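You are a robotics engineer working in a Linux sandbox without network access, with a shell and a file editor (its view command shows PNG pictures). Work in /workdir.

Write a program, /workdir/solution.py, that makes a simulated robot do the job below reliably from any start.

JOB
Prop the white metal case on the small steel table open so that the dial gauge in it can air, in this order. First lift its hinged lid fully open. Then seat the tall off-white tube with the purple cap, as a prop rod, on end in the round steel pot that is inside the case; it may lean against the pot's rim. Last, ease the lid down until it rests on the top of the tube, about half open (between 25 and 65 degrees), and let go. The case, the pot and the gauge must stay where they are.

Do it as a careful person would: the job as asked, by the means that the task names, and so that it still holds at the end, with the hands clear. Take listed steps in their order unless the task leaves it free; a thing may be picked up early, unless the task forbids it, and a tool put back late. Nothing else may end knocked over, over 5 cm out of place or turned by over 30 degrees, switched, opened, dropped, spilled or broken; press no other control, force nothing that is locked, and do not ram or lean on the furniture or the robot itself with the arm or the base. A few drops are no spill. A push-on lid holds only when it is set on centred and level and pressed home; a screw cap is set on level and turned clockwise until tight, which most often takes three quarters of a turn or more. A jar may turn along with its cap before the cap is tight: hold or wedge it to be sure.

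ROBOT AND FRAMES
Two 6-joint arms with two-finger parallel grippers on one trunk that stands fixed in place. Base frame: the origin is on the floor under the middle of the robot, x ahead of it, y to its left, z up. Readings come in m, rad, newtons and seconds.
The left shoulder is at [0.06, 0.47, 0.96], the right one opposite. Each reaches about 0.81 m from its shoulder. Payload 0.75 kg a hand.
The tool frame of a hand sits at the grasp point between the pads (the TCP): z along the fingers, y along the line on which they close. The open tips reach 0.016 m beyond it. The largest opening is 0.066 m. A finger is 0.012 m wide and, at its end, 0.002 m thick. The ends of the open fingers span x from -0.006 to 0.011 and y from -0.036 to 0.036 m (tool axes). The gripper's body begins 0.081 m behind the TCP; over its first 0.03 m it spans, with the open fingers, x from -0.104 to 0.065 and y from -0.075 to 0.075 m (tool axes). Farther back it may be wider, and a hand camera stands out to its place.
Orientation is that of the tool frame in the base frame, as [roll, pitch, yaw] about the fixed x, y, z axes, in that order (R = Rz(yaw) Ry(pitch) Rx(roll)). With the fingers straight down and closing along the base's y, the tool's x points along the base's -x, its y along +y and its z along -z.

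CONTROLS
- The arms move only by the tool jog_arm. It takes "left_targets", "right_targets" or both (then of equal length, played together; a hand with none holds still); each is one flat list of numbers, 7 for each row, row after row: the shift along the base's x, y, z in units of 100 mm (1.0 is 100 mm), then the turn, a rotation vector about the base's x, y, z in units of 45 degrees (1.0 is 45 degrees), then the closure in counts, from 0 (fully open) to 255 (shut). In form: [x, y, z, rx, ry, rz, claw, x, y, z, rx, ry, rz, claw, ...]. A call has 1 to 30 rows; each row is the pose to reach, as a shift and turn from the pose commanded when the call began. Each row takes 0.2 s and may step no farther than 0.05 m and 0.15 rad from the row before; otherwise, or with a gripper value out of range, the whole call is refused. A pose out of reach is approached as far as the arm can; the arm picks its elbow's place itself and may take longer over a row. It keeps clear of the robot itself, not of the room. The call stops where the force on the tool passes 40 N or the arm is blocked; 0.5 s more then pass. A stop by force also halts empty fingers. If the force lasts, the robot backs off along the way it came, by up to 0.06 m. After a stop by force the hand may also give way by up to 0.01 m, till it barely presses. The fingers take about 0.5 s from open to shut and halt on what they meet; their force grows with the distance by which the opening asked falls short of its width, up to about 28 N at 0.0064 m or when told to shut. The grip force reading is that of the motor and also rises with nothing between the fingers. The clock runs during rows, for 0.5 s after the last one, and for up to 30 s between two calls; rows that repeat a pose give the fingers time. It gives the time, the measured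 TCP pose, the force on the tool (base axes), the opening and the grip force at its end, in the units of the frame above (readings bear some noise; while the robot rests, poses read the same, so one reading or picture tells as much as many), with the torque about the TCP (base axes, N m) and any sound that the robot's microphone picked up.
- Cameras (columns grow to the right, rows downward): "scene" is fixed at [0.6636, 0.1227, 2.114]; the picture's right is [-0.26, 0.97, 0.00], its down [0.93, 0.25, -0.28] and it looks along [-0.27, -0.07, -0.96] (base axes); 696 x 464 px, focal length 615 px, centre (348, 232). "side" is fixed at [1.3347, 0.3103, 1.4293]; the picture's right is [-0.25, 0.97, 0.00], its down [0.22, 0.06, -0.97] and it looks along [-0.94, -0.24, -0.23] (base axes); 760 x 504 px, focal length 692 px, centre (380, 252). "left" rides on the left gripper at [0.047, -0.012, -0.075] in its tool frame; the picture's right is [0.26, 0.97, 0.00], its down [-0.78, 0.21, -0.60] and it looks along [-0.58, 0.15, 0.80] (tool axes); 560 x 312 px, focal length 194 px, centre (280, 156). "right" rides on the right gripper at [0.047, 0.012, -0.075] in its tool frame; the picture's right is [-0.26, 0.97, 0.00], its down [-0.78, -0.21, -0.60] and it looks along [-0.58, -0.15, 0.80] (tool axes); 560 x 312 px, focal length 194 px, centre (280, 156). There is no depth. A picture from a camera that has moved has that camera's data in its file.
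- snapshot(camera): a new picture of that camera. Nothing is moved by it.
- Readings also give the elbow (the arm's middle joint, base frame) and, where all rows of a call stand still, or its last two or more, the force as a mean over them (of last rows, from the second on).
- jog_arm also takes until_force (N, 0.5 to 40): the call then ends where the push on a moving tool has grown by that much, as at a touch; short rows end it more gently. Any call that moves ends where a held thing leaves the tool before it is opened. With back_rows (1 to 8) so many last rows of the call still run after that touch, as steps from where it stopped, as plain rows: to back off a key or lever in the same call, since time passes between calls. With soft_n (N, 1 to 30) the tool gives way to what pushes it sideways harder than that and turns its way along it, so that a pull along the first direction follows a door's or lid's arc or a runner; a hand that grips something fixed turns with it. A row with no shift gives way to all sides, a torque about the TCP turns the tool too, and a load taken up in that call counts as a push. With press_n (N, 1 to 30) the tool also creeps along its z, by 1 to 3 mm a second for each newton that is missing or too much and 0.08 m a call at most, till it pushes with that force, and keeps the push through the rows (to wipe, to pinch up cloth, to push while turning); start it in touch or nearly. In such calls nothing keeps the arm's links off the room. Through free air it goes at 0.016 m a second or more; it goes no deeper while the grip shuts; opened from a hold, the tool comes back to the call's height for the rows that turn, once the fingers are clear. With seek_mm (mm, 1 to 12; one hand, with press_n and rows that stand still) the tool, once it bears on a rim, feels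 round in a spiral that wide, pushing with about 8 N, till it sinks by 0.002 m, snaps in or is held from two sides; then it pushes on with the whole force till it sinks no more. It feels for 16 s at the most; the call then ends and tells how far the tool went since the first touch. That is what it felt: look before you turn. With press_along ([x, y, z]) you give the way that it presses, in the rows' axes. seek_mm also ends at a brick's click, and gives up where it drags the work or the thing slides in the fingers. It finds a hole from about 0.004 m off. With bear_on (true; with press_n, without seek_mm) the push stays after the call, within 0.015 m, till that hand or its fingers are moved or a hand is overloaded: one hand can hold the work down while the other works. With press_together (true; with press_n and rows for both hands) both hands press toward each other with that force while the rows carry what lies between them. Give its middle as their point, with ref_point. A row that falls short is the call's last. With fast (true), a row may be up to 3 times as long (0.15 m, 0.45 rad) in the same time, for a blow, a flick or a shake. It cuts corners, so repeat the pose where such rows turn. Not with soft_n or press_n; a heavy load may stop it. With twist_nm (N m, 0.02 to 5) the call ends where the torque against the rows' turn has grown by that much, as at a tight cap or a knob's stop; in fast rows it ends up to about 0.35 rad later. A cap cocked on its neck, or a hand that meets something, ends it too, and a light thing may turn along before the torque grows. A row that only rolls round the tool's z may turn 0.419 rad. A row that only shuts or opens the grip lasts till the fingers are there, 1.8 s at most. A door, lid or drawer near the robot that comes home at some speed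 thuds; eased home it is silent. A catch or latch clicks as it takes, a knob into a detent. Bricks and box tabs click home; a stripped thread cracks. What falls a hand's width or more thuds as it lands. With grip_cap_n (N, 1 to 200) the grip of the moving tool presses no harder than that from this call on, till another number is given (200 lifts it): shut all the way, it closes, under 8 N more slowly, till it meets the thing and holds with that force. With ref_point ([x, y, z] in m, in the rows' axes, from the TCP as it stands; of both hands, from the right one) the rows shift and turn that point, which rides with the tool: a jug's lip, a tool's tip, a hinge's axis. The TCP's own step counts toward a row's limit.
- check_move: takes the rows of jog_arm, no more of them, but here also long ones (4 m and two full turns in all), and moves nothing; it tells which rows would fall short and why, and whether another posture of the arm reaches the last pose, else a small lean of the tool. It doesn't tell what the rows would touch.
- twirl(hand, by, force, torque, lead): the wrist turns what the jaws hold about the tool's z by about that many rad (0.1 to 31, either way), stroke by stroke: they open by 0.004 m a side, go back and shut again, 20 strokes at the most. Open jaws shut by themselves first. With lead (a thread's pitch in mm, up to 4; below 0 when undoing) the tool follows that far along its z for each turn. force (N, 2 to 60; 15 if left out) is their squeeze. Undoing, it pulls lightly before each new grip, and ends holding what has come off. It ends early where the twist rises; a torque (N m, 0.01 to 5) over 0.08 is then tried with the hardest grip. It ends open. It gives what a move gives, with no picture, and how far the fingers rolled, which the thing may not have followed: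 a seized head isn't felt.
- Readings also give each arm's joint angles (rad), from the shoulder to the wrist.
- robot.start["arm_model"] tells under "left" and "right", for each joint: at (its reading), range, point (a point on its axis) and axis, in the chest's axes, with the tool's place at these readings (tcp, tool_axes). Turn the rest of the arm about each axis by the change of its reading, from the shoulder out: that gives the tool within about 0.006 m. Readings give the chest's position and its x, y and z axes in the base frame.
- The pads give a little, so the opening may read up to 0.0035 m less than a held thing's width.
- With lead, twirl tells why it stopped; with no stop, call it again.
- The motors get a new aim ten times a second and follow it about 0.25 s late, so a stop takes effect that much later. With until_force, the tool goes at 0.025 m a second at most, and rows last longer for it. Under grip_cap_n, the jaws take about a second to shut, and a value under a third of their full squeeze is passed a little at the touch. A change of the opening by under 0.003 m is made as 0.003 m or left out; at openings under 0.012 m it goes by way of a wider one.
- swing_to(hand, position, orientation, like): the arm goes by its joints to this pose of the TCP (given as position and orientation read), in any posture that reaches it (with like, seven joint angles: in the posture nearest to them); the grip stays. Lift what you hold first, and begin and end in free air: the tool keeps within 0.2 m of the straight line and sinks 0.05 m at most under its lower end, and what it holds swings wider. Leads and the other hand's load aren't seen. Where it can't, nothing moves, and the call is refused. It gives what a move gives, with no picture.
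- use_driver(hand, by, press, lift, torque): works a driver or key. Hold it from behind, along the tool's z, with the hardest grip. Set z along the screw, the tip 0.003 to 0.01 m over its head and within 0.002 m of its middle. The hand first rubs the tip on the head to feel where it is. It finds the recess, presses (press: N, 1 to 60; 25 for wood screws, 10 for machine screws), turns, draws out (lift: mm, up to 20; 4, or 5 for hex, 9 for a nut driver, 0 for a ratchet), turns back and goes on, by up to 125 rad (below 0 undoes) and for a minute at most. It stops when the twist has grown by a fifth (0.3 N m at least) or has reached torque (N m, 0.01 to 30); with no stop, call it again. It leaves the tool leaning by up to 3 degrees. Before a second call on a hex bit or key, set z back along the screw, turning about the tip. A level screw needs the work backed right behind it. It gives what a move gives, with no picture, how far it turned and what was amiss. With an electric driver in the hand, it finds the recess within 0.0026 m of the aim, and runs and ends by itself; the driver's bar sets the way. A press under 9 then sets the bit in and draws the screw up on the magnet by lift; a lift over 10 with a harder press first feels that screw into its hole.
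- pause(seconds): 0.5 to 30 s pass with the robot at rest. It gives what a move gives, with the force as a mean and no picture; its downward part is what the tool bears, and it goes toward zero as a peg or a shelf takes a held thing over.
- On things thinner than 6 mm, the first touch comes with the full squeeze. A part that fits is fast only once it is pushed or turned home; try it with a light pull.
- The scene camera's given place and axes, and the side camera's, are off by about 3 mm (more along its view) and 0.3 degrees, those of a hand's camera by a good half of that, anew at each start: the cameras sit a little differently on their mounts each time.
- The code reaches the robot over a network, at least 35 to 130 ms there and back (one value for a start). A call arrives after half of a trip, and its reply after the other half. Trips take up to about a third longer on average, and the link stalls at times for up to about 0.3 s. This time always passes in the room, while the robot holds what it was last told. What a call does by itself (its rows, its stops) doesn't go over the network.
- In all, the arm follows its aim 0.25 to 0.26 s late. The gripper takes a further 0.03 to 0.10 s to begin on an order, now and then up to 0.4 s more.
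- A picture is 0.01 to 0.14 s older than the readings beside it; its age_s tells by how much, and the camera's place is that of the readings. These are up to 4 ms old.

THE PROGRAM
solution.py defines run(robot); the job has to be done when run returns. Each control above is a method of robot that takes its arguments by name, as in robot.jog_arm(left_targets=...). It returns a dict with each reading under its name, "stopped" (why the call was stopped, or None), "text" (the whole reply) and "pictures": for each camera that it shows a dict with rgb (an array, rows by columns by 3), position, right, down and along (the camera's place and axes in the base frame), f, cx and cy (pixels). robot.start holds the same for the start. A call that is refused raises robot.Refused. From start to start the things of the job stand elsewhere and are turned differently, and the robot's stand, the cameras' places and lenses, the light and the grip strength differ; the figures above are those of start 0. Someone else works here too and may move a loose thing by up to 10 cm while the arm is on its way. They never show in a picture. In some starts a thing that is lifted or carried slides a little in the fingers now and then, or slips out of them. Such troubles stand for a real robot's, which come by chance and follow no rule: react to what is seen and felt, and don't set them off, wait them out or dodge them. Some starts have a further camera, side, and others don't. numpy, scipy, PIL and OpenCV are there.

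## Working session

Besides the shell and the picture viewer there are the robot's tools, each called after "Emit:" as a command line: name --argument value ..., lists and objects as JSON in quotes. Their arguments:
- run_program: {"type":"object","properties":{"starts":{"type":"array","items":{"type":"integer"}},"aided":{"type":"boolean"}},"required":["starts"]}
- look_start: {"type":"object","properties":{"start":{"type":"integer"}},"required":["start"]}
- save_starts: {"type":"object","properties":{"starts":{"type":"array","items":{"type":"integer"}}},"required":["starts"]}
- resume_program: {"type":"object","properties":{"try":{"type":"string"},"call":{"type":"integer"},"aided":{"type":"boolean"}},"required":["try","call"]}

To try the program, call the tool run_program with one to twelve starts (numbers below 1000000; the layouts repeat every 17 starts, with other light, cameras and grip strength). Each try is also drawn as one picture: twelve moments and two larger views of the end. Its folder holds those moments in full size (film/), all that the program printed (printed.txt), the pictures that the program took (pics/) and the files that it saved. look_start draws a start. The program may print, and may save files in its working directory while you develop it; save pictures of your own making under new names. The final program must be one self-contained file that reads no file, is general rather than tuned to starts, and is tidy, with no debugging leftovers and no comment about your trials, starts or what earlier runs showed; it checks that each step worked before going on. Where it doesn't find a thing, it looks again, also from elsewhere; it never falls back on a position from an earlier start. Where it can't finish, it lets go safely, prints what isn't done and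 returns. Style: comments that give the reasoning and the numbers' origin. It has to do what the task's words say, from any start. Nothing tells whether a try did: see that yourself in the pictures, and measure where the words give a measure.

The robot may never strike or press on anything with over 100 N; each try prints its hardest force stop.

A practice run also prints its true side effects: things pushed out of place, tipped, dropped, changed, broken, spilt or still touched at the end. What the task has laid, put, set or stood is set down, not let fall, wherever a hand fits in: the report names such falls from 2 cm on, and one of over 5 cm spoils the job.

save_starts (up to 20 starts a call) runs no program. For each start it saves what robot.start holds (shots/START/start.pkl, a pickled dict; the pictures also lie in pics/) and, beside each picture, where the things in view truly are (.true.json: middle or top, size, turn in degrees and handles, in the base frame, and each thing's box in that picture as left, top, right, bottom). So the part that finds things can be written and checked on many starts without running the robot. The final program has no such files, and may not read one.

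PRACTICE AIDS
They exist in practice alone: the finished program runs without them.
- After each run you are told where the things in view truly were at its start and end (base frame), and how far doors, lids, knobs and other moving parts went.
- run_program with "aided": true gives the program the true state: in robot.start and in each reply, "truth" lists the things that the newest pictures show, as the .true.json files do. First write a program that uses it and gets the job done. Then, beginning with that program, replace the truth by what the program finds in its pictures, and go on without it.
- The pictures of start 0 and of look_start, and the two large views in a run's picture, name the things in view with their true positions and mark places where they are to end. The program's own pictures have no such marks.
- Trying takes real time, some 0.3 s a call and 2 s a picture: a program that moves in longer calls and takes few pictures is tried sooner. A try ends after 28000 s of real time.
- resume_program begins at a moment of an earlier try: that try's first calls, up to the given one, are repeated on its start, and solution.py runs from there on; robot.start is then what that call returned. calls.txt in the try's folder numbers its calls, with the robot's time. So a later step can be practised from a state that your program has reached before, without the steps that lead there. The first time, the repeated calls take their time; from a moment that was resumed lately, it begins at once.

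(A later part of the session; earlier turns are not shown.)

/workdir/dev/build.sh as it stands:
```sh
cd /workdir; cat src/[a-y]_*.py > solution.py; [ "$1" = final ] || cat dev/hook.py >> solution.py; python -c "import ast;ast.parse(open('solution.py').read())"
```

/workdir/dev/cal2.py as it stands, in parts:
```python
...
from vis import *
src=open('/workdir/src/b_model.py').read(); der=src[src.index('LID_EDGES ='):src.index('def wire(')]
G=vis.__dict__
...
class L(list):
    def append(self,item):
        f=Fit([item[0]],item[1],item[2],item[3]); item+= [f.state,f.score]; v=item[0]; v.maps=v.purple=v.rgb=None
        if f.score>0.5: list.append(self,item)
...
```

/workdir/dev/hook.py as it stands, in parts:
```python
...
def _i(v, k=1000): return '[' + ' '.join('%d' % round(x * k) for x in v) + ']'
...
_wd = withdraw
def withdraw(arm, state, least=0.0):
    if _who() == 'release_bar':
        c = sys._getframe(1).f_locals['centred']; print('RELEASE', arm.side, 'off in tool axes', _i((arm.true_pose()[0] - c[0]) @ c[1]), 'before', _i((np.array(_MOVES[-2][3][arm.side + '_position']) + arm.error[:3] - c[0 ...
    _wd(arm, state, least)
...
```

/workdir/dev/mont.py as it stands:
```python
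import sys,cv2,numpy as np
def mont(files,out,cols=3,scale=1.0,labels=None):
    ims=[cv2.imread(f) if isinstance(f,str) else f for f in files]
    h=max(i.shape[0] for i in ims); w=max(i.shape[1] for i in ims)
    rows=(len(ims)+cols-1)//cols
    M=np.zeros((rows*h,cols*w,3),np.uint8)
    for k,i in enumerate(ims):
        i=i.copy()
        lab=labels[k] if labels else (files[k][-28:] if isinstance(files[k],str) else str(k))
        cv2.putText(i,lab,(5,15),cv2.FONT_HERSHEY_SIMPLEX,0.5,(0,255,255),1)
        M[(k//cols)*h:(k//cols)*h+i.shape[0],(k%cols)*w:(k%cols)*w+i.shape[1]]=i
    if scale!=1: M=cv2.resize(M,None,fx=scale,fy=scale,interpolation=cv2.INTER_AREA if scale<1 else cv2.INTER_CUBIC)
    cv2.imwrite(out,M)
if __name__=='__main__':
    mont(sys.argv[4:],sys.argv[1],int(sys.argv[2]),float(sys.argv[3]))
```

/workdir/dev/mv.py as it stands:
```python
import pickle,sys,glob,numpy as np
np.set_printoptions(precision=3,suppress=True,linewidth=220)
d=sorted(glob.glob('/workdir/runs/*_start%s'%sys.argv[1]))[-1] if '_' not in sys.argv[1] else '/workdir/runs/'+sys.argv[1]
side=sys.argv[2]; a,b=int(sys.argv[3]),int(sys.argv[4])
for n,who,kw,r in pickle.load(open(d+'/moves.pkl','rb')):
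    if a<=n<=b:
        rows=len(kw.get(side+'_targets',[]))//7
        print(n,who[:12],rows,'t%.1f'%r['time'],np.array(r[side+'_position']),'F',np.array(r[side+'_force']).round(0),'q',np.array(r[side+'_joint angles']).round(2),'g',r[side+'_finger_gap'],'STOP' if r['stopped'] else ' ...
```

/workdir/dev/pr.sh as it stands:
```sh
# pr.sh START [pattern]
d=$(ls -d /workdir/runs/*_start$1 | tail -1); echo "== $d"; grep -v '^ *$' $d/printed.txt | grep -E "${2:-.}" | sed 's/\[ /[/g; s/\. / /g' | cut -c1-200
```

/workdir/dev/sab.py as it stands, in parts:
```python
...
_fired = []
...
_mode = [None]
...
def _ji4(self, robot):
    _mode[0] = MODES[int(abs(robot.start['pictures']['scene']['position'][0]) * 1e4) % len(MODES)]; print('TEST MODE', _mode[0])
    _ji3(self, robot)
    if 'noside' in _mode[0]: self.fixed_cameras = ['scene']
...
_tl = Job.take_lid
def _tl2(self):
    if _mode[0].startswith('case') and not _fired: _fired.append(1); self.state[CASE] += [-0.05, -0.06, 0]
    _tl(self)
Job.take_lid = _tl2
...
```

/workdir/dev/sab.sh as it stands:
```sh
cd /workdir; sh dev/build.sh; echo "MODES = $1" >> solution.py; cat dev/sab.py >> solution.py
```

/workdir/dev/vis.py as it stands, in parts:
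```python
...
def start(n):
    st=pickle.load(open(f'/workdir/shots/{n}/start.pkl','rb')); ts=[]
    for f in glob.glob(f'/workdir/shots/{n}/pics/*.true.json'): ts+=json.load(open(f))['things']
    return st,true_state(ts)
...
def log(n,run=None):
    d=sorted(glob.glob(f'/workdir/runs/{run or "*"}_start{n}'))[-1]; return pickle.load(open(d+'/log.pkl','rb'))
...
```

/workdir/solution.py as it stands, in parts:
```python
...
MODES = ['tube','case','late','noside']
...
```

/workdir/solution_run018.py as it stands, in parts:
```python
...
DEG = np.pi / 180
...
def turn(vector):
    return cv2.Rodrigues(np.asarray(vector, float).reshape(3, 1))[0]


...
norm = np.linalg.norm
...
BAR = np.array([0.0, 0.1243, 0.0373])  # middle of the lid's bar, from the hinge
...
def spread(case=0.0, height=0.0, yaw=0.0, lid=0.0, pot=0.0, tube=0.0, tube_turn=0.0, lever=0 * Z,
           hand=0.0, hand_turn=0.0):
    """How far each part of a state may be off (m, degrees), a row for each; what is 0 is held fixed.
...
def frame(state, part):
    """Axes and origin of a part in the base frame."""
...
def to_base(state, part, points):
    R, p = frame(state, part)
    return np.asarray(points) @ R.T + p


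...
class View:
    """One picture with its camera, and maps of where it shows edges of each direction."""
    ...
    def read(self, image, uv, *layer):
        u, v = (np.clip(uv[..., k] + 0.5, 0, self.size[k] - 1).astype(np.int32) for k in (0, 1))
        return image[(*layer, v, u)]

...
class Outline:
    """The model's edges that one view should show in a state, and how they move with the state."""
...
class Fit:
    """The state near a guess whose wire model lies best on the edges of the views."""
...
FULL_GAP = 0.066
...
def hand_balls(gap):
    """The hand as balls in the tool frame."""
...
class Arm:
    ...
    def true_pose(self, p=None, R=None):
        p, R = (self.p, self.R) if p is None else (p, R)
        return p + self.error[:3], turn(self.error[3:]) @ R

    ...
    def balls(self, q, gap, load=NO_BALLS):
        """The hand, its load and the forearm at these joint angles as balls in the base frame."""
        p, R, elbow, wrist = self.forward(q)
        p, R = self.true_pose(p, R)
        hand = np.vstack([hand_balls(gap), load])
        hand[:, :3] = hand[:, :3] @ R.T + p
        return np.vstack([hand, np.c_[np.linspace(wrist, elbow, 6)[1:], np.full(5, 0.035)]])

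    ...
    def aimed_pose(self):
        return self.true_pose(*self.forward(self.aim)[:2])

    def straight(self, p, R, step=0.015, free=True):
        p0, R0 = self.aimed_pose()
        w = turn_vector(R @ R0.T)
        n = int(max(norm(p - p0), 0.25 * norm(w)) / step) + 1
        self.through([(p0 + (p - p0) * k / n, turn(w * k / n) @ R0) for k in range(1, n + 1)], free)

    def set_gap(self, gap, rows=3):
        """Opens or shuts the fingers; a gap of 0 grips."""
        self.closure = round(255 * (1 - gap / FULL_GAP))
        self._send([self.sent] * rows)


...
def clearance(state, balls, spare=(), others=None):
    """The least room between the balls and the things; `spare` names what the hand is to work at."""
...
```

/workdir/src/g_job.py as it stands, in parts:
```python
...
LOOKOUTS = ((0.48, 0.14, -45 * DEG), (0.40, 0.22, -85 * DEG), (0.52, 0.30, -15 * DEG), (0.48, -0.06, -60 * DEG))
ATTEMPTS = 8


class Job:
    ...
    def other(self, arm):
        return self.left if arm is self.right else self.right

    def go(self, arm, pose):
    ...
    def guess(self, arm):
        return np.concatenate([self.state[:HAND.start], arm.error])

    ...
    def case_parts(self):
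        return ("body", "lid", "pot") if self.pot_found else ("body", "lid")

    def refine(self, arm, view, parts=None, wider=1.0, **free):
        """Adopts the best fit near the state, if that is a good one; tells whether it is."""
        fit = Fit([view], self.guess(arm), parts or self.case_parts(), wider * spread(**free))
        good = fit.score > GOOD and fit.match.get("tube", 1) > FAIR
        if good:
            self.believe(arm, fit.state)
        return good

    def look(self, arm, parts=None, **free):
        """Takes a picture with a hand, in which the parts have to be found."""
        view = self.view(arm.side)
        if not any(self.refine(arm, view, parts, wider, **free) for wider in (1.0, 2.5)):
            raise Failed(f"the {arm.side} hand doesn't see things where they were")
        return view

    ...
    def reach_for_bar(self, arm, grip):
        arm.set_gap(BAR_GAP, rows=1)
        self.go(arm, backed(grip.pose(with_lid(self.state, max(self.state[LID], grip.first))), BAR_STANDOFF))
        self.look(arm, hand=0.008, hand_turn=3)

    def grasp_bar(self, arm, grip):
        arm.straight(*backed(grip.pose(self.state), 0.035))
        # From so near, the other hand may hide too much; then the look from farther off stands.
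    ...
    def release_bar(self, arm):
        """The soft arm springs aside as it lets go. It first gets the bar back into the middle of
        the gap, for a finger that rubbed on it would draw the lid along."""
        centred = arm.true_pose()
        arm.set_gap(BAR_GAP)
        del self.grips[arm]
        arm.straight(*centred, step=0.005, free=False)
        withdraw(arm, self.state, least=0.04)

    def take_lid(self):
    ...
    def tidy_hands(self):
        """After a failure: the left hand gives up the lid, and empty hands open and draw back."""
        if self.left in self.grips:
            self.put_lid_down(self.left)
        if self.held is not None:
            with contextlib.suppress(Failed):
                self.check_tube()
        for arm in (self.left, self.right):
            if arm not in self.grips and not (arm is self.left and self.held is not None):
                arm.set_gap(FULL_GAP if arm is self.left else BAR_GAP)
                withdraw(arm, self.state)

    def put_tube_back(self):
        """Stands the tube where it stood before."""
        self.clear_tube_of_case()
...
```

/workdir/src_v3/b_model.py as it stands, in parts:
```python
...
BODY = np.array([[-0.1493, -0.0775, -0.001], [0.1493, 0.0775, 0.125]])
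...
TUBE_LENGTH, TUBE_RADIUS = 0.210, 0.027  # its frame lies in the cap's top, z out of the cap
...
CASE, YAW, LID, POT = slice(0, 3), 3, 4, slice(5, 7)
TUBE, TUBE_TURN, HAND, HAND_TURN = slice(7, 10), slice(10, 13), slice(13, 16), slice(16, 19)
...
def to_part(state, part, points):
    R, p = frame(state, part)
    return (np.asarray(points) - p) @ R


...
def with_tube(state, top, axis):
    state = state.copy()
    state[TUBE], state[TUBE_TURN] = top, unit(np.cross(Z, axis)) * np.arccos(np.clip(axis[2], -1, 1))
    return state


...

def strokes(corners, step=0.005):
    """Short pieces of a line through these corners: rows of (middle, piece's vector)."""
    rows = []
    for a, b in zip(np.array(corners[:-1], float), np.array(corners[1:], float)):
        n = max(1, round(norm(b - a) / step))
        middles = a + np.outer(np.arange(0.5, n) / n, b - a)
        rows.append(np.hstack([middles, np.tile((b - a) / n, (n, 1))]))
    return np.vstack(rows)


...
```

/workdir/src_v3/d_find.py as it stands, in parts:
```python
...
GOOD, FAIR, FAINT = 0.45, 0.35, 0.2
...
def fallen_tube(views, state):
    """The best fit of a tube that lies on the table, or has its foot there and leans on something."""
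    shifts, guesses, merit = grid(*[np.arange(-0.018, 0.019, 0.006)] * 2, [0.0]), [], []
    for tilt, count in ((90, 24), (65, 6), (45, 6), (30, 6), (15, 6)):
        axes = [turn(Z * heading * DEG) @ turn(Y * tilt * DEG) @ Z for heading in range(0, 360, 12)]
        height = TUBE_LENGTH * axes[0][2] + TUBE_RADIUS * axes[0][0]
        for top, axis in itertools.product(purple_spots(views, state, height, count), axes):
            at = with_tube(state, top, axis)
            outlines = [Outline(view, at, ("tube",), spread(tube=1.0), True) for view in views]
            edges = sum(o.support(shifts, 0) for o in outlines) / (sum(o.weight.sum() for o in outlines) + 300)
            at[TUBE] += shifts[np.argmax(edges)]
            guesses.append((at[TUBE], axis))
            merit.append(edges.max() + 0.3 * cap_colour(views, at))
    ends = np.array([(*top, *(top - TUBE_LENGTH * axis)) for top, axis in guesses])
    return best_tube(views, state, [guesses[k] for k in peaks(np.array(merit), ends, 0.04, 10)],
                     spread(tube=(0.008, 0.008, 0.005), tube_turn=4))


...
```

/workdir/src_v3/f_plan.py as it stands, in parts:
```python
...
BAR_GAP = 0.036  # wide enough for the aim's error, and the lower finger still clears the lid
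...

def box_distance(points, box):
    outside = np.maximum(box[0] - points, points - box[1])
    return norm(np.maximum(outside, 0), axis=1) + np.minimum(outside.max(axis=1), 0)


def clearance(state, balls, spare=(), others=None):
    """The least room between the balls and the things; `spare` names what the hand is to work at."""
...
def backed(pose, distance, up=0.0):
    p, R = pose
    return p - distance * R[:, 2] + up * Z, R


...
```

```bash
cd /workdir && cat > dev/moved.py <<'E'
import pickle,glob,numpy as np,sys
for d in sorted(glob.glob('runs/0*_*')):
    try: L=pickle.load(open(d+'/log.pkl','rb'))
    except Exception as e: continue
    if not L or not isinstance(L[0],dict) or 'truth' not in L[0]: continue
    out=[]
    for name in ('grease cartridge','bronze bush','gauge case'):
        last=None
        for x in L:
            if name!='bronze bush' and x['who'] in ('measure_hold','look_holding'): break
            t=x['truth'].get(name)
            if t is None: continue
            c=np.array(t['centre'])
            if last is not None and np.linalg.norm(c-last)>0.012: out.append((name,x['n'],x['who'],((c-last)*1000).round().tolist()))
            last=c
    wide=[(b['n'],b['who'],round(a['score'],2),round(b['score'],2)) for a,b in zip(L,L[1:]) if a['n']==b['n'] and a['parts']==b['parts'] and a['who']==b['who'] and 'body' in a['parts'] and a['who']!='survey']
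    if out or wide: print(d[5:],out[:3],'WIDE',wide[:3])
E
python dev/moved.py | cut -c1-330
```

```text
012_start12 [('gauge case', 25, 'take_post', [11.0, 11.0, 0.0])] WIDE [(16, 'take_lid', np.float64(0.35), np.float64(0.37)), (18, 'grasp_bar', np.float64(0.35), np.float64(0.47))]
016_start27 [('bronze bush', 69, 'grasp_tube', [11.0, -18.0, 0.0])] WIDE []
017_start25 [('grease cartridge', 42, 'survey', [43.0, 85.0, -78.0])] WIDE []
017_start30 [] WIDE [(47, 'grasp_tube', np.float64(0.58), np.float64(0.58))]
022_start12 [('gauge case', 41, 'grasp_bar', [11.0, 15.0, 0.0]), ('gauge case', 57, 'survey', [-11.0, 15.0, 0.0]), ('gauge case', 87, 'survey', [8.0, 37.0, 0.0])] WIDE [(7, 'reach_for_bar', np.float64(0.39), np.float64(0.49))]
022_start16 [] WIDE [(43, 'grasp_tube', np.float64(0.52), np.float64(0.56))]
022_start3 [('gauge case', 69, 'grasp_bar', [-12.0, 23.0, 0.0]), ('gauge case', 81, 'survey', [-11.0, 31.0, 0.0])] WIDE [(7, 'reach_for_bar', np.float64(0.27), np.float64(0.61)), (67, 'reach_for_bar', np.float64(0.42), np.float64(0.54)), (156, 'reach_for_bar', np.float64(0.19), np.float64(0.25))]
022_start6 [('grease cartridge', 69, 'reach_for_bar', [10.0, 23.0, 2.0]), ('grease cartridge', 77, 'survey', [23.0, 106.0, -81.0]), ('gauge case', 33, 'survey', [-18.0, 6.0, 0.0])] WIDE [(8, 'reach_for_bar', np.float64(0.25), np.float64(0.56)), (25, 'reach_for_bar', np.float64(0.29), np.float64(0.27)), (38, 'reach_for_bar', np.f
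022_start8 [] WIDE [(28, 'grasp_tube', np.float64(0.57), np.float64(0.61)), (44, 'grasp_tube', np.float64(0.54), np.float64(0.75))]
022_start9 [] WIDE [(28, 'grasp_tube', np.float64(0.41), np.float64(0.5))]
```

```bash
cd /workdir && cat dev/p5.py | head -30; sh dev/pr.sh 8 | sed -n '/Attempt 1/,/measure_ho/p' | cut -c1-150; cat > dev/rel.py <<'E'
import pickle,glob,numpy as np,sys,types
exec(''.join(open(f).read() for f in sorted(glob.glob('src/[a-y]_*.py'))))
for d in sorted(glob.glob('runs/01[45]_*')+glob.glob('runs/022_*')):
    L=pickle.load(open(d+'/log.pkl','rb')); M=pickle.load(open(d+'/moves.pkl','rb'))
    for i,(n,who,kw,r) in enumerate(M):
        if who=='release_bar' and M[i-1][1]=='move_lid' and 'right_targets' in kw:
            st=[x for x in L if x['n']<n][-1]['state']; e=[x for x in L if x['n']<n and x['side']=='right'][-1]['state'][13:]
            r0=M[i-1][3]; p=np.array(r0['right_position'])+e[:3]; R=turn(e[3:])@Rotation.from_euler('xyz',r0['right_orientation']).as_matrix()
            out=[]
            for gap in (0.036,0.046,0.056,0.066):
                b=hand_balls(gap); b[:,:3]=b[:,:3]@R.T+p; out.append(round(1000*clearance(st,b,('bar','tube'))))
            bar=to_base(st,'lid',BAR); z=frame(st,'lid')[0].T@R[:,2]
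            print(d[5:],'room',out,'roll %.0f'%np.degrees(np.arctan2(z[1],-z[2])),'spring',((np.array(r['right_position'])-r0['right_position'])@R*1000).round())
E
python dev/rel.py
```

```text
exec(open('/workdir/dev/vis.py').read())
for n in range(17):
    st,s=start(n); rb=types.SimpleNamespace(start=st); L,R=Arm(rb,'left'),Arm(rb,'right')
    lift,g=choose_lid_grips(L,R,s); s[TUBE]=9
    at=with_lid(s,43*DEG); q=R.inverse(*g.pose(at))
    out=[clearance(at,R.balls(q,gap),('bar',))*1e3 for gap in (0.01,0.036,0.046,0.056,0.066)]
    txt=''
    if lift:
        at=with_lid(s,lift.last); q=L.inverse(*lift.pose(at)); txt=np.round([clearance(at,L.balls(q,gap),('bar',))*1e3 for gap in (0.01,0.036,0.046,0.056,0.066)])
    print(n,np.round(np.array([g.first,g.roll,g.lean,g.slip])/DEG),np.round(out),txt)
Attempt 1 ended: the left hand doesn't see things where they were.
 34 survey l 0.69 e[1 -1 -5][-1 0 2] LID 99.9 d[4 0] lm[-1 0 3] g66.0 | lid 99.0 piv [0 1 0]
 34 survey l 0.58 dt[18 -18 -4] terr[5 -2 0] lm[-1 0 3] g66.0 | lid 99.0 piv [0 1 0]
 34 survey l 0.00 mid[-13 17 1] foot[-5 3 14] tilt[-7 -4] lm[-1 0 3] g66.0 | lid 99.0 piv [0 1 0]
 36 take_post l 0.86 e[1 -3 -4][-1 0 1] LID 100.9 lm[3 0 -5] g66.0 | lid 99.1 piv [0 1 0]
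 38 locate_pot l 0.75 e[2 -3 -4][-1 0 1] LID 99.8 d[1 -1] lm[3 0 -5] g66.0 | lid 99.1 piv [0 1 0]
 38 locate_pot l 0.72 POT[-70 20] lm[3 0 -5] g66.0 | lid 99.1 piv [0 1 0]
 41 locate_tub l 0.33 dt[-12 -17 -6] terr[5 -1 -2] lm[3 0 -5] g66.0 | lid 99.1 piv [0 1 0]
 41 locate_tub l 0.00 mid[-13 15 1] foot[-3 2 15] tilt[-7 -6] lm[3 0 -5] g66.0 | lid 99.1 piv [0 1 0]
 41 locate_tub l 0.60 dt[0 2 5] terr[21 -32 1] lm[3 0 -5] g66.0 | lid 99.1 piv [0 1 0]
 44 grasp_tube l 0.54 e[1 -6 -4][3 1 0] dt[-13 3 0] terr[8 -23 -1] lm[2 0 3] g66.0 | lid 99.1 piv [0 1 0]
 44 grasp_tube l 0.75 e[1 -6 -4][3 1 1] dt[-11 -3 0] terr[-3 -4 -6] lm[2 0 3] g66.0 | lid 99.1 piv [0 1 0]
 46 grasp_tube l 0.75 e[1 -7 -5][3 1 1] dt[7 0 2] terr[2 -5 -4] lm[3 -2 -6] g66.0 | lid 99.1 piv [0 1 0]
 50 measure_ho l 0.00 dt[3 2 2] terr[5 -3 -2] lm[0 1 -5] g49.9 | lid 99.1 piv [0 1 0]
014_start1 room [10, 6, 2, -1] roll 47 spring [ 0. -1.  1.]
014_start10 room [6, 3, -1, -5] roll 50 spring [ 0. -3.  2.]
014_start12 room [15, 11, 7, 3] roll 53 spring [-1. -1.  1.]
014_start15 room [2, 1, -1, -3] roll 19 spring [7. 4. 3.]
014_start16 room [6, 2, -2, -6] roll 50 spring [ 1. -4.  2.]
014_start3 room [0, -3, -6, -9] roll 36 spring [0. 0. 0.]
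015_start13 room [8, 6, 3, 1] roll 26 spring [ 1. -1.  3.]
015_start14 room [15, 12, 8, 5] roll 39 spring [-1.  1.  0.]
015_start17 room [9, 5, 1, -2] roll 47 spring [-1.  2.  0.]
015_start2 room [12, 8, 4, 1] roll 47 spring [-1. -1.  1.]
015_start28 room [4, 0, -3, -6] roll 43 spring [-2. -3.  2.]
015_start32 room [-1, -3, -5, -7] roll 22 spring [6. 5. 2.]
015_start4 room [11, 8, 6, 4] roll 28 spring [-0. -1. -0.]
015_start5 room [11, 7, 4, 1] roll 41 spring [3. 0. 2.]
015_start6 room [18, 14, 11, 7] roll 45 spring [-5. -4.  1.]
015_start7 room [17, 16, 14, 13] roll 18 spring [-0. -2.  3.]
015_start8 room [16, 13, 10, 7] roll 36 spring [-1.  1.  0.]
015_start9 room [9, 6, 3, 0] roll 36 spring [0. 0. 0.]
022_start10 room [9, 5, 1, -3] roll 51 spring [ 1. -1.  1.]
022_start100 room [2, 0, -2, -4] roll 21 spring [4. 4. 2.]
022_start13 room [7, 5, 3, 1] roll 25 spring [1. 0. 1.]
022_start14 room [11, 7, 4, 1] roll 40 spring [-1.  2.  0.]
022_start16 room [0, -4, -7, -11] roll 49 spring [-0.  0.  0.]
022_start8 room [16, 13, 10, 8] roll 35 spring [-1. -4.  3.]
022_start9 room [9, 6, 3, 0] roll 37 spring [0. 0. 0.]
```

```bash
cd /workdir && sh dev/pr.sh 100 ' watch l|reach_for|grasp_bar|RELEASE' | cut -c1-150; python dev/mv.py 022_start100 right 112 123; python - <<'E'
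import pickle,numpy as np
np.set_printoptions(precision=3,suppress=True,linewidth=200)
for n,who,kw,r in pickle.load(open('/workdir/runs/022_start100/moves.pkl','rb')):
    if n>=117 and 'right_targets' in kw: print(n,who,np.array(r['right_joint angles'])); print(np.array(kw['right_targets']).reshape(-1,7)[:6]*[100,100,100,45,45,45,1])
E
```

```text
== /workdir/runs/022_start100
  7 reach_for_ r 0.71 e[-3 5 5][4 2 -3] rm[-2 1 3] g35.9 | lid -0.0 piv [0 0 0]
  9 grasp_bar r 0.64 e[-2 4 5][4 2 -3] rm[-1 0 1] g35.9 | lid -0.0 piv [0 0 0]
 13 watch l 0.70 LID 34.8 d[-2 -1] rm[-3 6 -5] g8.4 | lid 35.8 piv [1 -1 0]
 15 watch l 0.69 LID 68.5 d[0 0] rm[-2 0 8] g8.4 | lid 69.9 piv [1 -1 0]
 17 watch l 0.74 LID 89.3 d[1 0] rm[0 -2 7] g8.2 | lid 91.3 piv [1 -1 0]
 19 watch l 0.71 LID 99.5 d[-1 -2] rm[0 -2 8] g8.2 | lid 100.0 piv [1 -4 0]
 92 watch l 0.76 LID 101.5 d[0 0] rm[0 -2 8] g8.2 | lid 100.0 piv [-1 -4 0] mid [-1 0 0] tilt 0
 94 watch l 0.75 LID 78.2 d[1 -2] rm[1 -2 2] g8.2 | lid 78.4 piv [1 -6 0] mid [-1 1 0] tilt 0
 96 watch l 0.73 LID 63.0 d[0 0] rm[1 -4 4] g8.2 | lid 63.6 piv [1 -6 0] mid [-1 1 0] tilt 0
 98 watch l 0.75 LID 61.3 d[0 0] rm[1 -5 6] g8.2 | lid 61.9 piv [1 -6 0] mid [-1 1 0] tilt 0
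100 watch l 0.74 LID 59.6 d[0 0] rm[1 -7 6] g8.2 | lid 60.3 piv [1 -6 0] mid [-1 1 0] tilt 0
102 watch l 0.73 LID 57.0 d[0 0] rm[1 -6 5] g8.2 | lid 57.5 piv [1 -6 0] mid [-1 3 0] tilt 1
104 watch l 0.72 LID 54.9 d[0 0] rm[1 -6 5] g8.2 | lid 55.5 piv [1 -6 0] mid [-1 4 1] tilt 2
106 watch l 0.72 LID 52.5 d[0 0] rm[2 -6 4] g8.2 | lid 53.0 piv [1 -6 0] mid [-1 8 1] tilt 4
108 watch l 0.73 LID 50.1 d[0 0] rm[2 -6 4] g8.2 | lid 50.5 piv [1 -6 0] mid [-1 11 2] tilt 6
110 watch l 0.74 LID 47.6 d[0 0] rm[2 -6 3] g8.2 | lid 48.0 piv [1 -6 0] mid [-1 15 2] tilt 8
112 watch l 0.75 LID 45.2 d[0 0] rm[2 -7 2] g8.2 | lid 45.6 piv [1 -6 0] mid [-1 19 3] tilt 10
114 watch l 0.75 LID 43.3 d[0 0] rm[3 -8 2] g8.2 | lid 43.7 piv [1 -6 0] mid [-2 22 3] tilt 12
116 watch l 0.72 LID 41.6 d[0 0] rm[3 -9 2] g8.2 | lid 42.0 piv [1 -6 0] mid [-1 26 3] tilt 13
118 watch l 0.73 LID 41.0 d[0 1] rm[4 -9 6] g8.2 | lid 41.8 piv [1 -3 3] mid [-1 27 3] tilt 14
RELEASE right off in tool axes [1 10 -8] before [4 4 2]
123 watch l 0.74 LID 41.2 d[-1 -1] rm[-5 -1 15] g36.1 | lid 41.7 piv [1 -5 0] mid [-2 26 3] tilt 14
113 move_lid 5 t235.2 [ 0.476 -0.176  1.178] F [-16. -10. -14.] q [0.36 0.01 0.   1.56 0.98 0.86 0.16] g 0.0082 
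115 move_lid 5 t237.3 [ 0.476 -0.174  1.176] F [-16. -10. -14.] q [0.38 0.02 0.   1.53 0.92 0.87 0.2 ] g 0.0082 
117 move_lid 5 t239.4 [ 0.477 -0.17   1.177] F [-16. -11. -14.] q [0.4  0.03 0.   1.5  0.85 0.87 0.25] g 0.0082 
119 release_bar 3 t241.3 [ 0.474 -0.164  1.179] F [-7. -4. -4.] q [0.41 0.03 0.   1.49 0.85 0.87 0.25] g 0.0361 
120 release_bar 3 t242.6 [ 0.473 -0.171  1.189] F [ 2.  3. -7.] q [0.39 0.02 0.   1.48 0.86 0.9  0.25] g 0.0363 
121 release_bar 12 t245.5 [ 0.427 -0.253  1.256] F [ 2.  2. -7.] q [ 0.18 -0.17  0.    1.48  0.91  1.18  0.23] g 0.0361 
122 lower_lid 0 t249.1 [ 0.426 -0.254  1.257] F [ 4.  2. -4.] q [ 0.18 -0.18  0.    1.48  0.92  1.18  0.23] g 0.0361 
117 move_lid [0.4   0.028 0.    1.496 0.846 0.873 0.251]
[[ -0.01    0.893  -0.484  -0.434  -0.024  -0.01  255.   ]
 [ -0.02    1.783  -0.976  -0.867  -0.049  -0.021 255.   ]
 [ -0.03    2.669  -1.475  -1.301  -0.073  -0.031 255.   ]
 [ -0.04    3.553  -1.982  -1.735  -0.097  -0.041 255.   ]
 [ -0.05    4.434  -2.497  -2.169  -0.121  -0.051 255.   ]]
119 release_bar [0.412 0.028 0.    1.492 0.848 0.866 0.253]
[[  0.   0.   0.   0.   0.   0. 116.]
 [  0.   0.   0.   0.   0.   0. 116.]
 [  0.   0.   0.   0.   0.   0. 116.]]
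120 release_bar [0.393 0.019 0.    1.477 0.859 0.901 0.246]
[[ -0.693  -2.791   1.062  -0.26    0.109   0.501 116.   ]
 [ -6.647  -8.973  20.121   0.46   -1.856   0.487 116.   ]
 [ -5.978 -11.342  23.101   0.852  -1.843   0.509 116.   ]]
121 release_bar [ 0.185 -0.173  0.     1.478  0.913  1.176  0.232]
[[ -4.831  -7.096  -0.899  -0.265   0.667   0.095 116.   ]
 [ -8.838 -13.84    4.178  -0.229   0.606   0.19  116.   ]
 [-12.847 -20.575   9.255  -0.194   0.546   0.286 116.   ]
 [-16.856 -27.302  14.333  -0.16    0.485   0.383 116.   ]
 [-20.866 -34.019  19.41   -0.128   0.423   0.479 116.   ]
 [-24.876 -40.726  24.489  -0.096   0.361   0.576 116.   ]]
```

```bash
cd /workdir && cat dev/vis.py | head -50; cat > dev/show.py <<'E'
import pickle,glob,numpy as np,sys,types
exec(''.join(open(f).read() for f in sorted(glob.glob('/workdir/src/[a-y]_*.py'))))
def show(run,n,who,out,scale=1):
    L=[x for x in pickle.load(open('/workdir/runs/'+run+'/log.pkl','rb')) if x['n']==n and x['who'].startswith(who)]
    ims=[]
    for args in L[0]['pics']:
        v=View(*args); im=cv2.resize(np.ascontiguousarray(v.rgb[...,::-1]),None,fx=2,fy=2)
        for x,c in zip(L,[(0,255,0),(255,0,0),(0,0,255),(0,255,255)]):
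            o=Outline(v,x['state'],x['parts'],spread(case=.01),True)
            for u in o.uv[o.seen>0]: cv2.circle(im,(int(2*u[0]+1),int(2*u[1]+1)),1,c,-1)
        ims.append(cv2.resize(im,(int(im.shape[1]*640/im.shape[0]),640)))
    cv2.imwrite(out,np.hstack(ims))
    print([(round(x['score'],2)) for x in L])
if __name__=='__main__': show(sys.argv[1],int(sys.argv[2]),sys.argv[3],'/workdir/dev/show.png')
E
python dev/show.py 022_start8 41 locate_tub
```

```text
import sys,pickle,json,time,types
sys.path.insert(0,'/workdir/dev')
import glob
for f in sorted(glob.glob('/workdir/src/[a-y]_*.py')): exec(compile(open(f).read(),f,'exec'))
from mont import mont
np.set_printoptions(precision=4,suppress=True,linewidth=170)
def things(t): return t['things'] if isinstance(t,dict) else t
def true_state(ts,old=None):
    s=np.zeros(19) if old is None else old.copy()
    for x in ts:
        if x['name']=='gauge case lid':
            a=np.array(x['axis']); s[YAW]=np.arctan2(a[1],a[0]); s[CASE]=np.array(x['pivot'])-turn(Z*s[YAW])@HINGE; s[LID]=x['now']*DEG
    for x in ts:
        if x['name']=='oil pot' and 'centre' in x: s[POT]=to_part(s,'body',np.array(x['centre']))[:2]
        if x['name']=='grease cartridge': s[TUBE]=np.array(x['centre'])+Z*0.105; s[TUBE_TURN]=0
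    return s
def start(n):
    st=pickle.load(open(f'/workdir/shots/{n}/start.pkl','rb')); ts=[]
    for f in glob.glob(f'/workdir/shots/{n}/pics/*.true.json'): ts+=json.load(open(f))['things']
    return st,true_state(ts)
def draw(view,state,parts,k=2,tube_known=True,crop=None):
    im=cv2.resize(view.rgb[...,::-1],None,fx=k,fy=k,interpolation=cv2.INTER_CUBIC)
    o=Outline(view,state,parts,spread(lid=1),tube_known)
    for uv,s in zip(o.uv,o.seen):
        cv2.circle(im,tuple(np.round(((uv+0.5)*k-0.5)*16).astype(int).tolist()),14,(0,200,0) if s else (0,0,255),-1,cv2.LINE_AA,4)
    if crop and len(o.uv):
        c=np.clip(((o.uv.min(0)+o.uv.max(0))/2).astype(int),np.array(crop)//2,view.size-np.array(crop)//2)-np.array(crop)//2
        im=im[c[1]*k:(c[1]+crop[1])*k,c[0]*k:(c[0]+crop[0])*k]
    return im
def log(n,run=None):
    d=sorted(glob.glob(f'/workdir/runs/{run or "*"}_start{n}'))[-1]; return pickle.load(open(d+'/log.pkl','rb'))
def lview(e): return View(e['pic'],types.SimpleNamespace(p=e['p'],gap=e['gap'],side=e['side']))
def views(e): return [View(*a) for a in e['pics']]
def tstate(e): return true_state([v for k,v in e['truth'].items() if k!='p0'])
[np.float64(0.33), np.float64(0.0), np.float64(0.6)]
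```

View /workdir/dev/show.png

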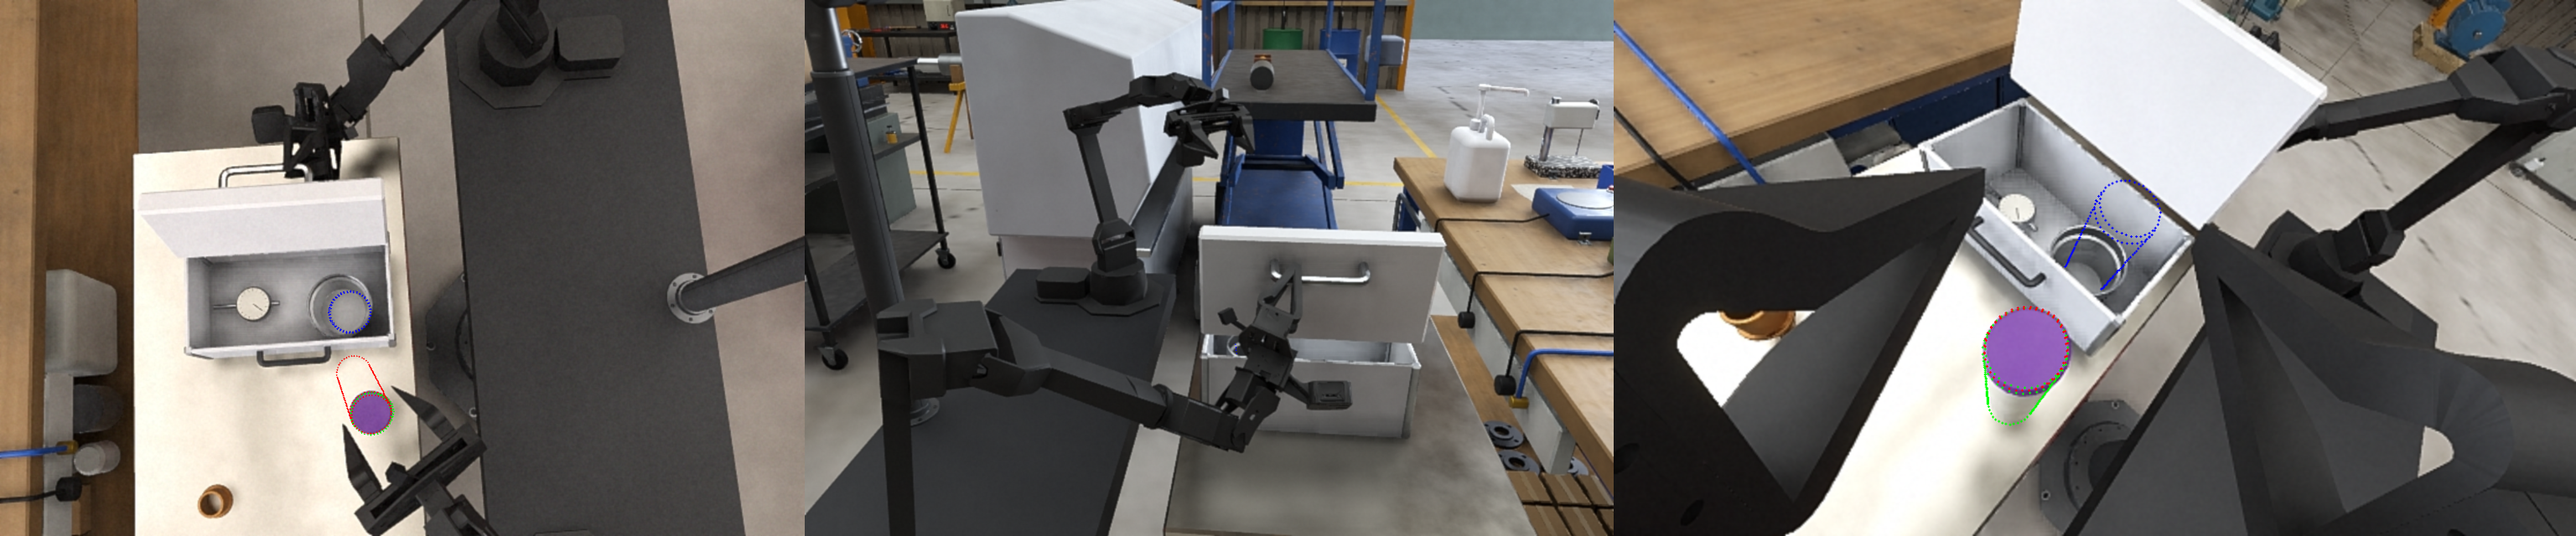

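```bash
cd /workdir && python - <<'E'
def sub(p, old, new):
    s=open(p).read(); assert s.count(old)==1,(p,old,s.count(old)); open(p,'w').write(s.replace(old,new))
bd='''def box_distance(points, box):
    outside = np.maximum(box[0] - points, points - box[1])
    return norm(np.maximum(outside, 0), axis=1) + np.minimum(outside.max(axis=1), 0)


'''
sub('src/f_plan.py', bd, '')
sub('src/b_model.py', 'def strokes(corners', bd+'def strokes(corners')
sub('src/d_find.py','''    """The best fit of a tube that lies on the table, or has its foot there and leans on something."""
''','''    """The best fit of a tube that lies on the table, or has its foot there and leans on the case."""
''')
sub('src/d_find.py','''            at = with_tube(state, top, axis)
            outlines''','''            upper_half = to_part(state, "body", top - np.outer(np.linspace(0, TUBE_LENGTH / 2, 5), axis))
            if tilt < 90 and box_distance(upper_half, BODY).min() > TUBE_RADIUS + 0.025:
                continue
            at = with_tube(state, top, axis)
            outlines''')
g='src/g_job.py'
sub(g,'''ATTEMPTS = 8
''','''# A hand is seen up to 27 mm and 8 degrees off its reading. A fit that needs clearly more than that
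# shows a thing that has moved, not where the hand is.
MOST_ERROR = (0.035, 11 * DEG)
ATTEMPTS = 8
''')
sub(g,'''    def refine(self, arm, view, parts=None, wider=1.0, **free):
        """Adopts the best fit near the state, if that is a good one; tells whether it is."""
        fit = Fit([view], self.guess(arm), parts or self.case_parts(), wider * spread(**free))
        good = fit.score > GOOD and fit.match.get("tube", 1) > FAIR
        if good:
''','''    def refine(self, arm, view, parts=None, wider=1.0, **free):
        """Adopts the best fit near the state, if that is a good one; tells whether it is.
        `wider` lets the things, but not the hand, be farther off than `free` says."""
        sigma = spread(**free)
        sigma[:HAND.start] *= wider
        fit = Fit([view], self.guess(arm), parts or self.case_parts(), sigma)
        good = (fit.score > GOOD and fit.match.get("tube", 1) > FAIR
                and norm(fit.state[HAND]) < MOST_ERROR[0] and norm(fit.state[HAND_TURN]) < MOST_ERROR[1])
        if good:
''')
sub(g,'''BAR_STANDOFF))
        self.look(arm, hand=0.008, hand_turn=3)
''','''BAR_STANDOFF))
        # The hand that rested tells whether the case was moved meanwhile.
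        self.look(self.other(arm), case=0.005, yaw=1.5)
        self.look(arm, hand=0.008, hand_turn=3)
''')
sub(g,'''        """The soft arm springs aside as it lets go. It first gets the bar back into the middle of
        the gap, for a finger that rubbed on it would draw the lid along."""
        centred = arm.true_pose()
        arm.set_gap(BAR_GAP)
        del self.grips[arm]
        arm.straight(*centred, step=0.005, free=False)
        withdraw(arm, self.state, least=0.04)
''','''        """The soft arm springs aside as it lets go. That is taken back while the fingers slide off
        the bar, for one that rubbed on it would draw the lid along."""
        centred = arm.p
        arm.set_gap(BAR_GAP)
        del self.grips[arm]
        p, R = arm.aimed_pose()
        arm.straight(*backed((p + centred - arm.p, R), 0.035), step=0.007, free=False)
        withdraw(arm, self.state, least=0.01)
''')
sub(g,'''                arm.set_gap(FULL_GAP if arm is self.left else BAR_GAP)
                withdraw(arm, self.state)
''','''                arm.set_gap(FULL_GAP if arm is self.left else BAR_GAP)
                at_something = clearance(self.state, arm.balls(arm.q, arm.gap)) < 0.02
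                withdraw(arm, self.state, least=0.05 * at_something)
                arm.error = np.zeros(6)  # a wrong one may be what went amiss
''')
sub('src/f_plan.py','def withdraw(arm, state, least=0.0):','def withdraw(arm, state, least):')
sub('dev/hook.py',"""_i((arm.true_pose()[0] - c[0]) @ c[1]), 'before', _i((np.array(_MOVES[-2][3][arm.side + '_position']) + arm.error[:3] - c[0]) @ c[1]))""","""_i((arm.p - c) @ arm.R), 'before', _i((np.array(_MOVES[-2][3][arm.side + '_position']) - c) @ arm.R))""")
# case shifts of several sizes and directions, at either arm's way
sub('dev/sab.py',"""self.state[CASE] += [-0.05, -0.06, 0]
    _tl(self)""","""self.state[CASE] += [float(v) for v in _mode[0].split()[1:3]] + [0]
    _tl(self)
_tp = Job.take_post
def _tp2(self):
    if _mode[0].startswith('post') and not _fired: _fired.append(1); self.state[CASE] += [float(v) for v in _mode[0].split()[1:3]] + [0]
    _tp(self)
Job.take_post = _tp2""")
sub('dev/sab.py',"""_mode[0] = MODES[int(abs(robot.start['pictures']['scene']['position'][0]) * 1e4) % len(MODES)]""","""_mode[0] = MODES[int(abs(robot.start['pictures']['scene']['position'][1]) * 1e4) % len(MODES)]""")
E
grep -n "wider" src/g_job.py
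```

```text
65:    def refine(self, arm, view, parts=None, wider=1.0, **free):
67:        `wider` lets the things, but not the hand, be farther off than `free` says."""
69:        sigma[:HAND.start] *= wider
80:        if not any(self.refine(arm, view, parts, wider, **free) for wider in (1.0, 2.5)):
```

```bash
cd /workdir && sh dev/sab.sh "['case -0.05 -0.06','case 0.03 -0.025','post 0.04 0.03','case -0.015 -0.02','post -0.06 -0.07', 'post -0.02 0.02', 'late']"; python -c "import ast;ast.parse(open('/workdir/solution.py').read())"
```

```text
(no output)
```

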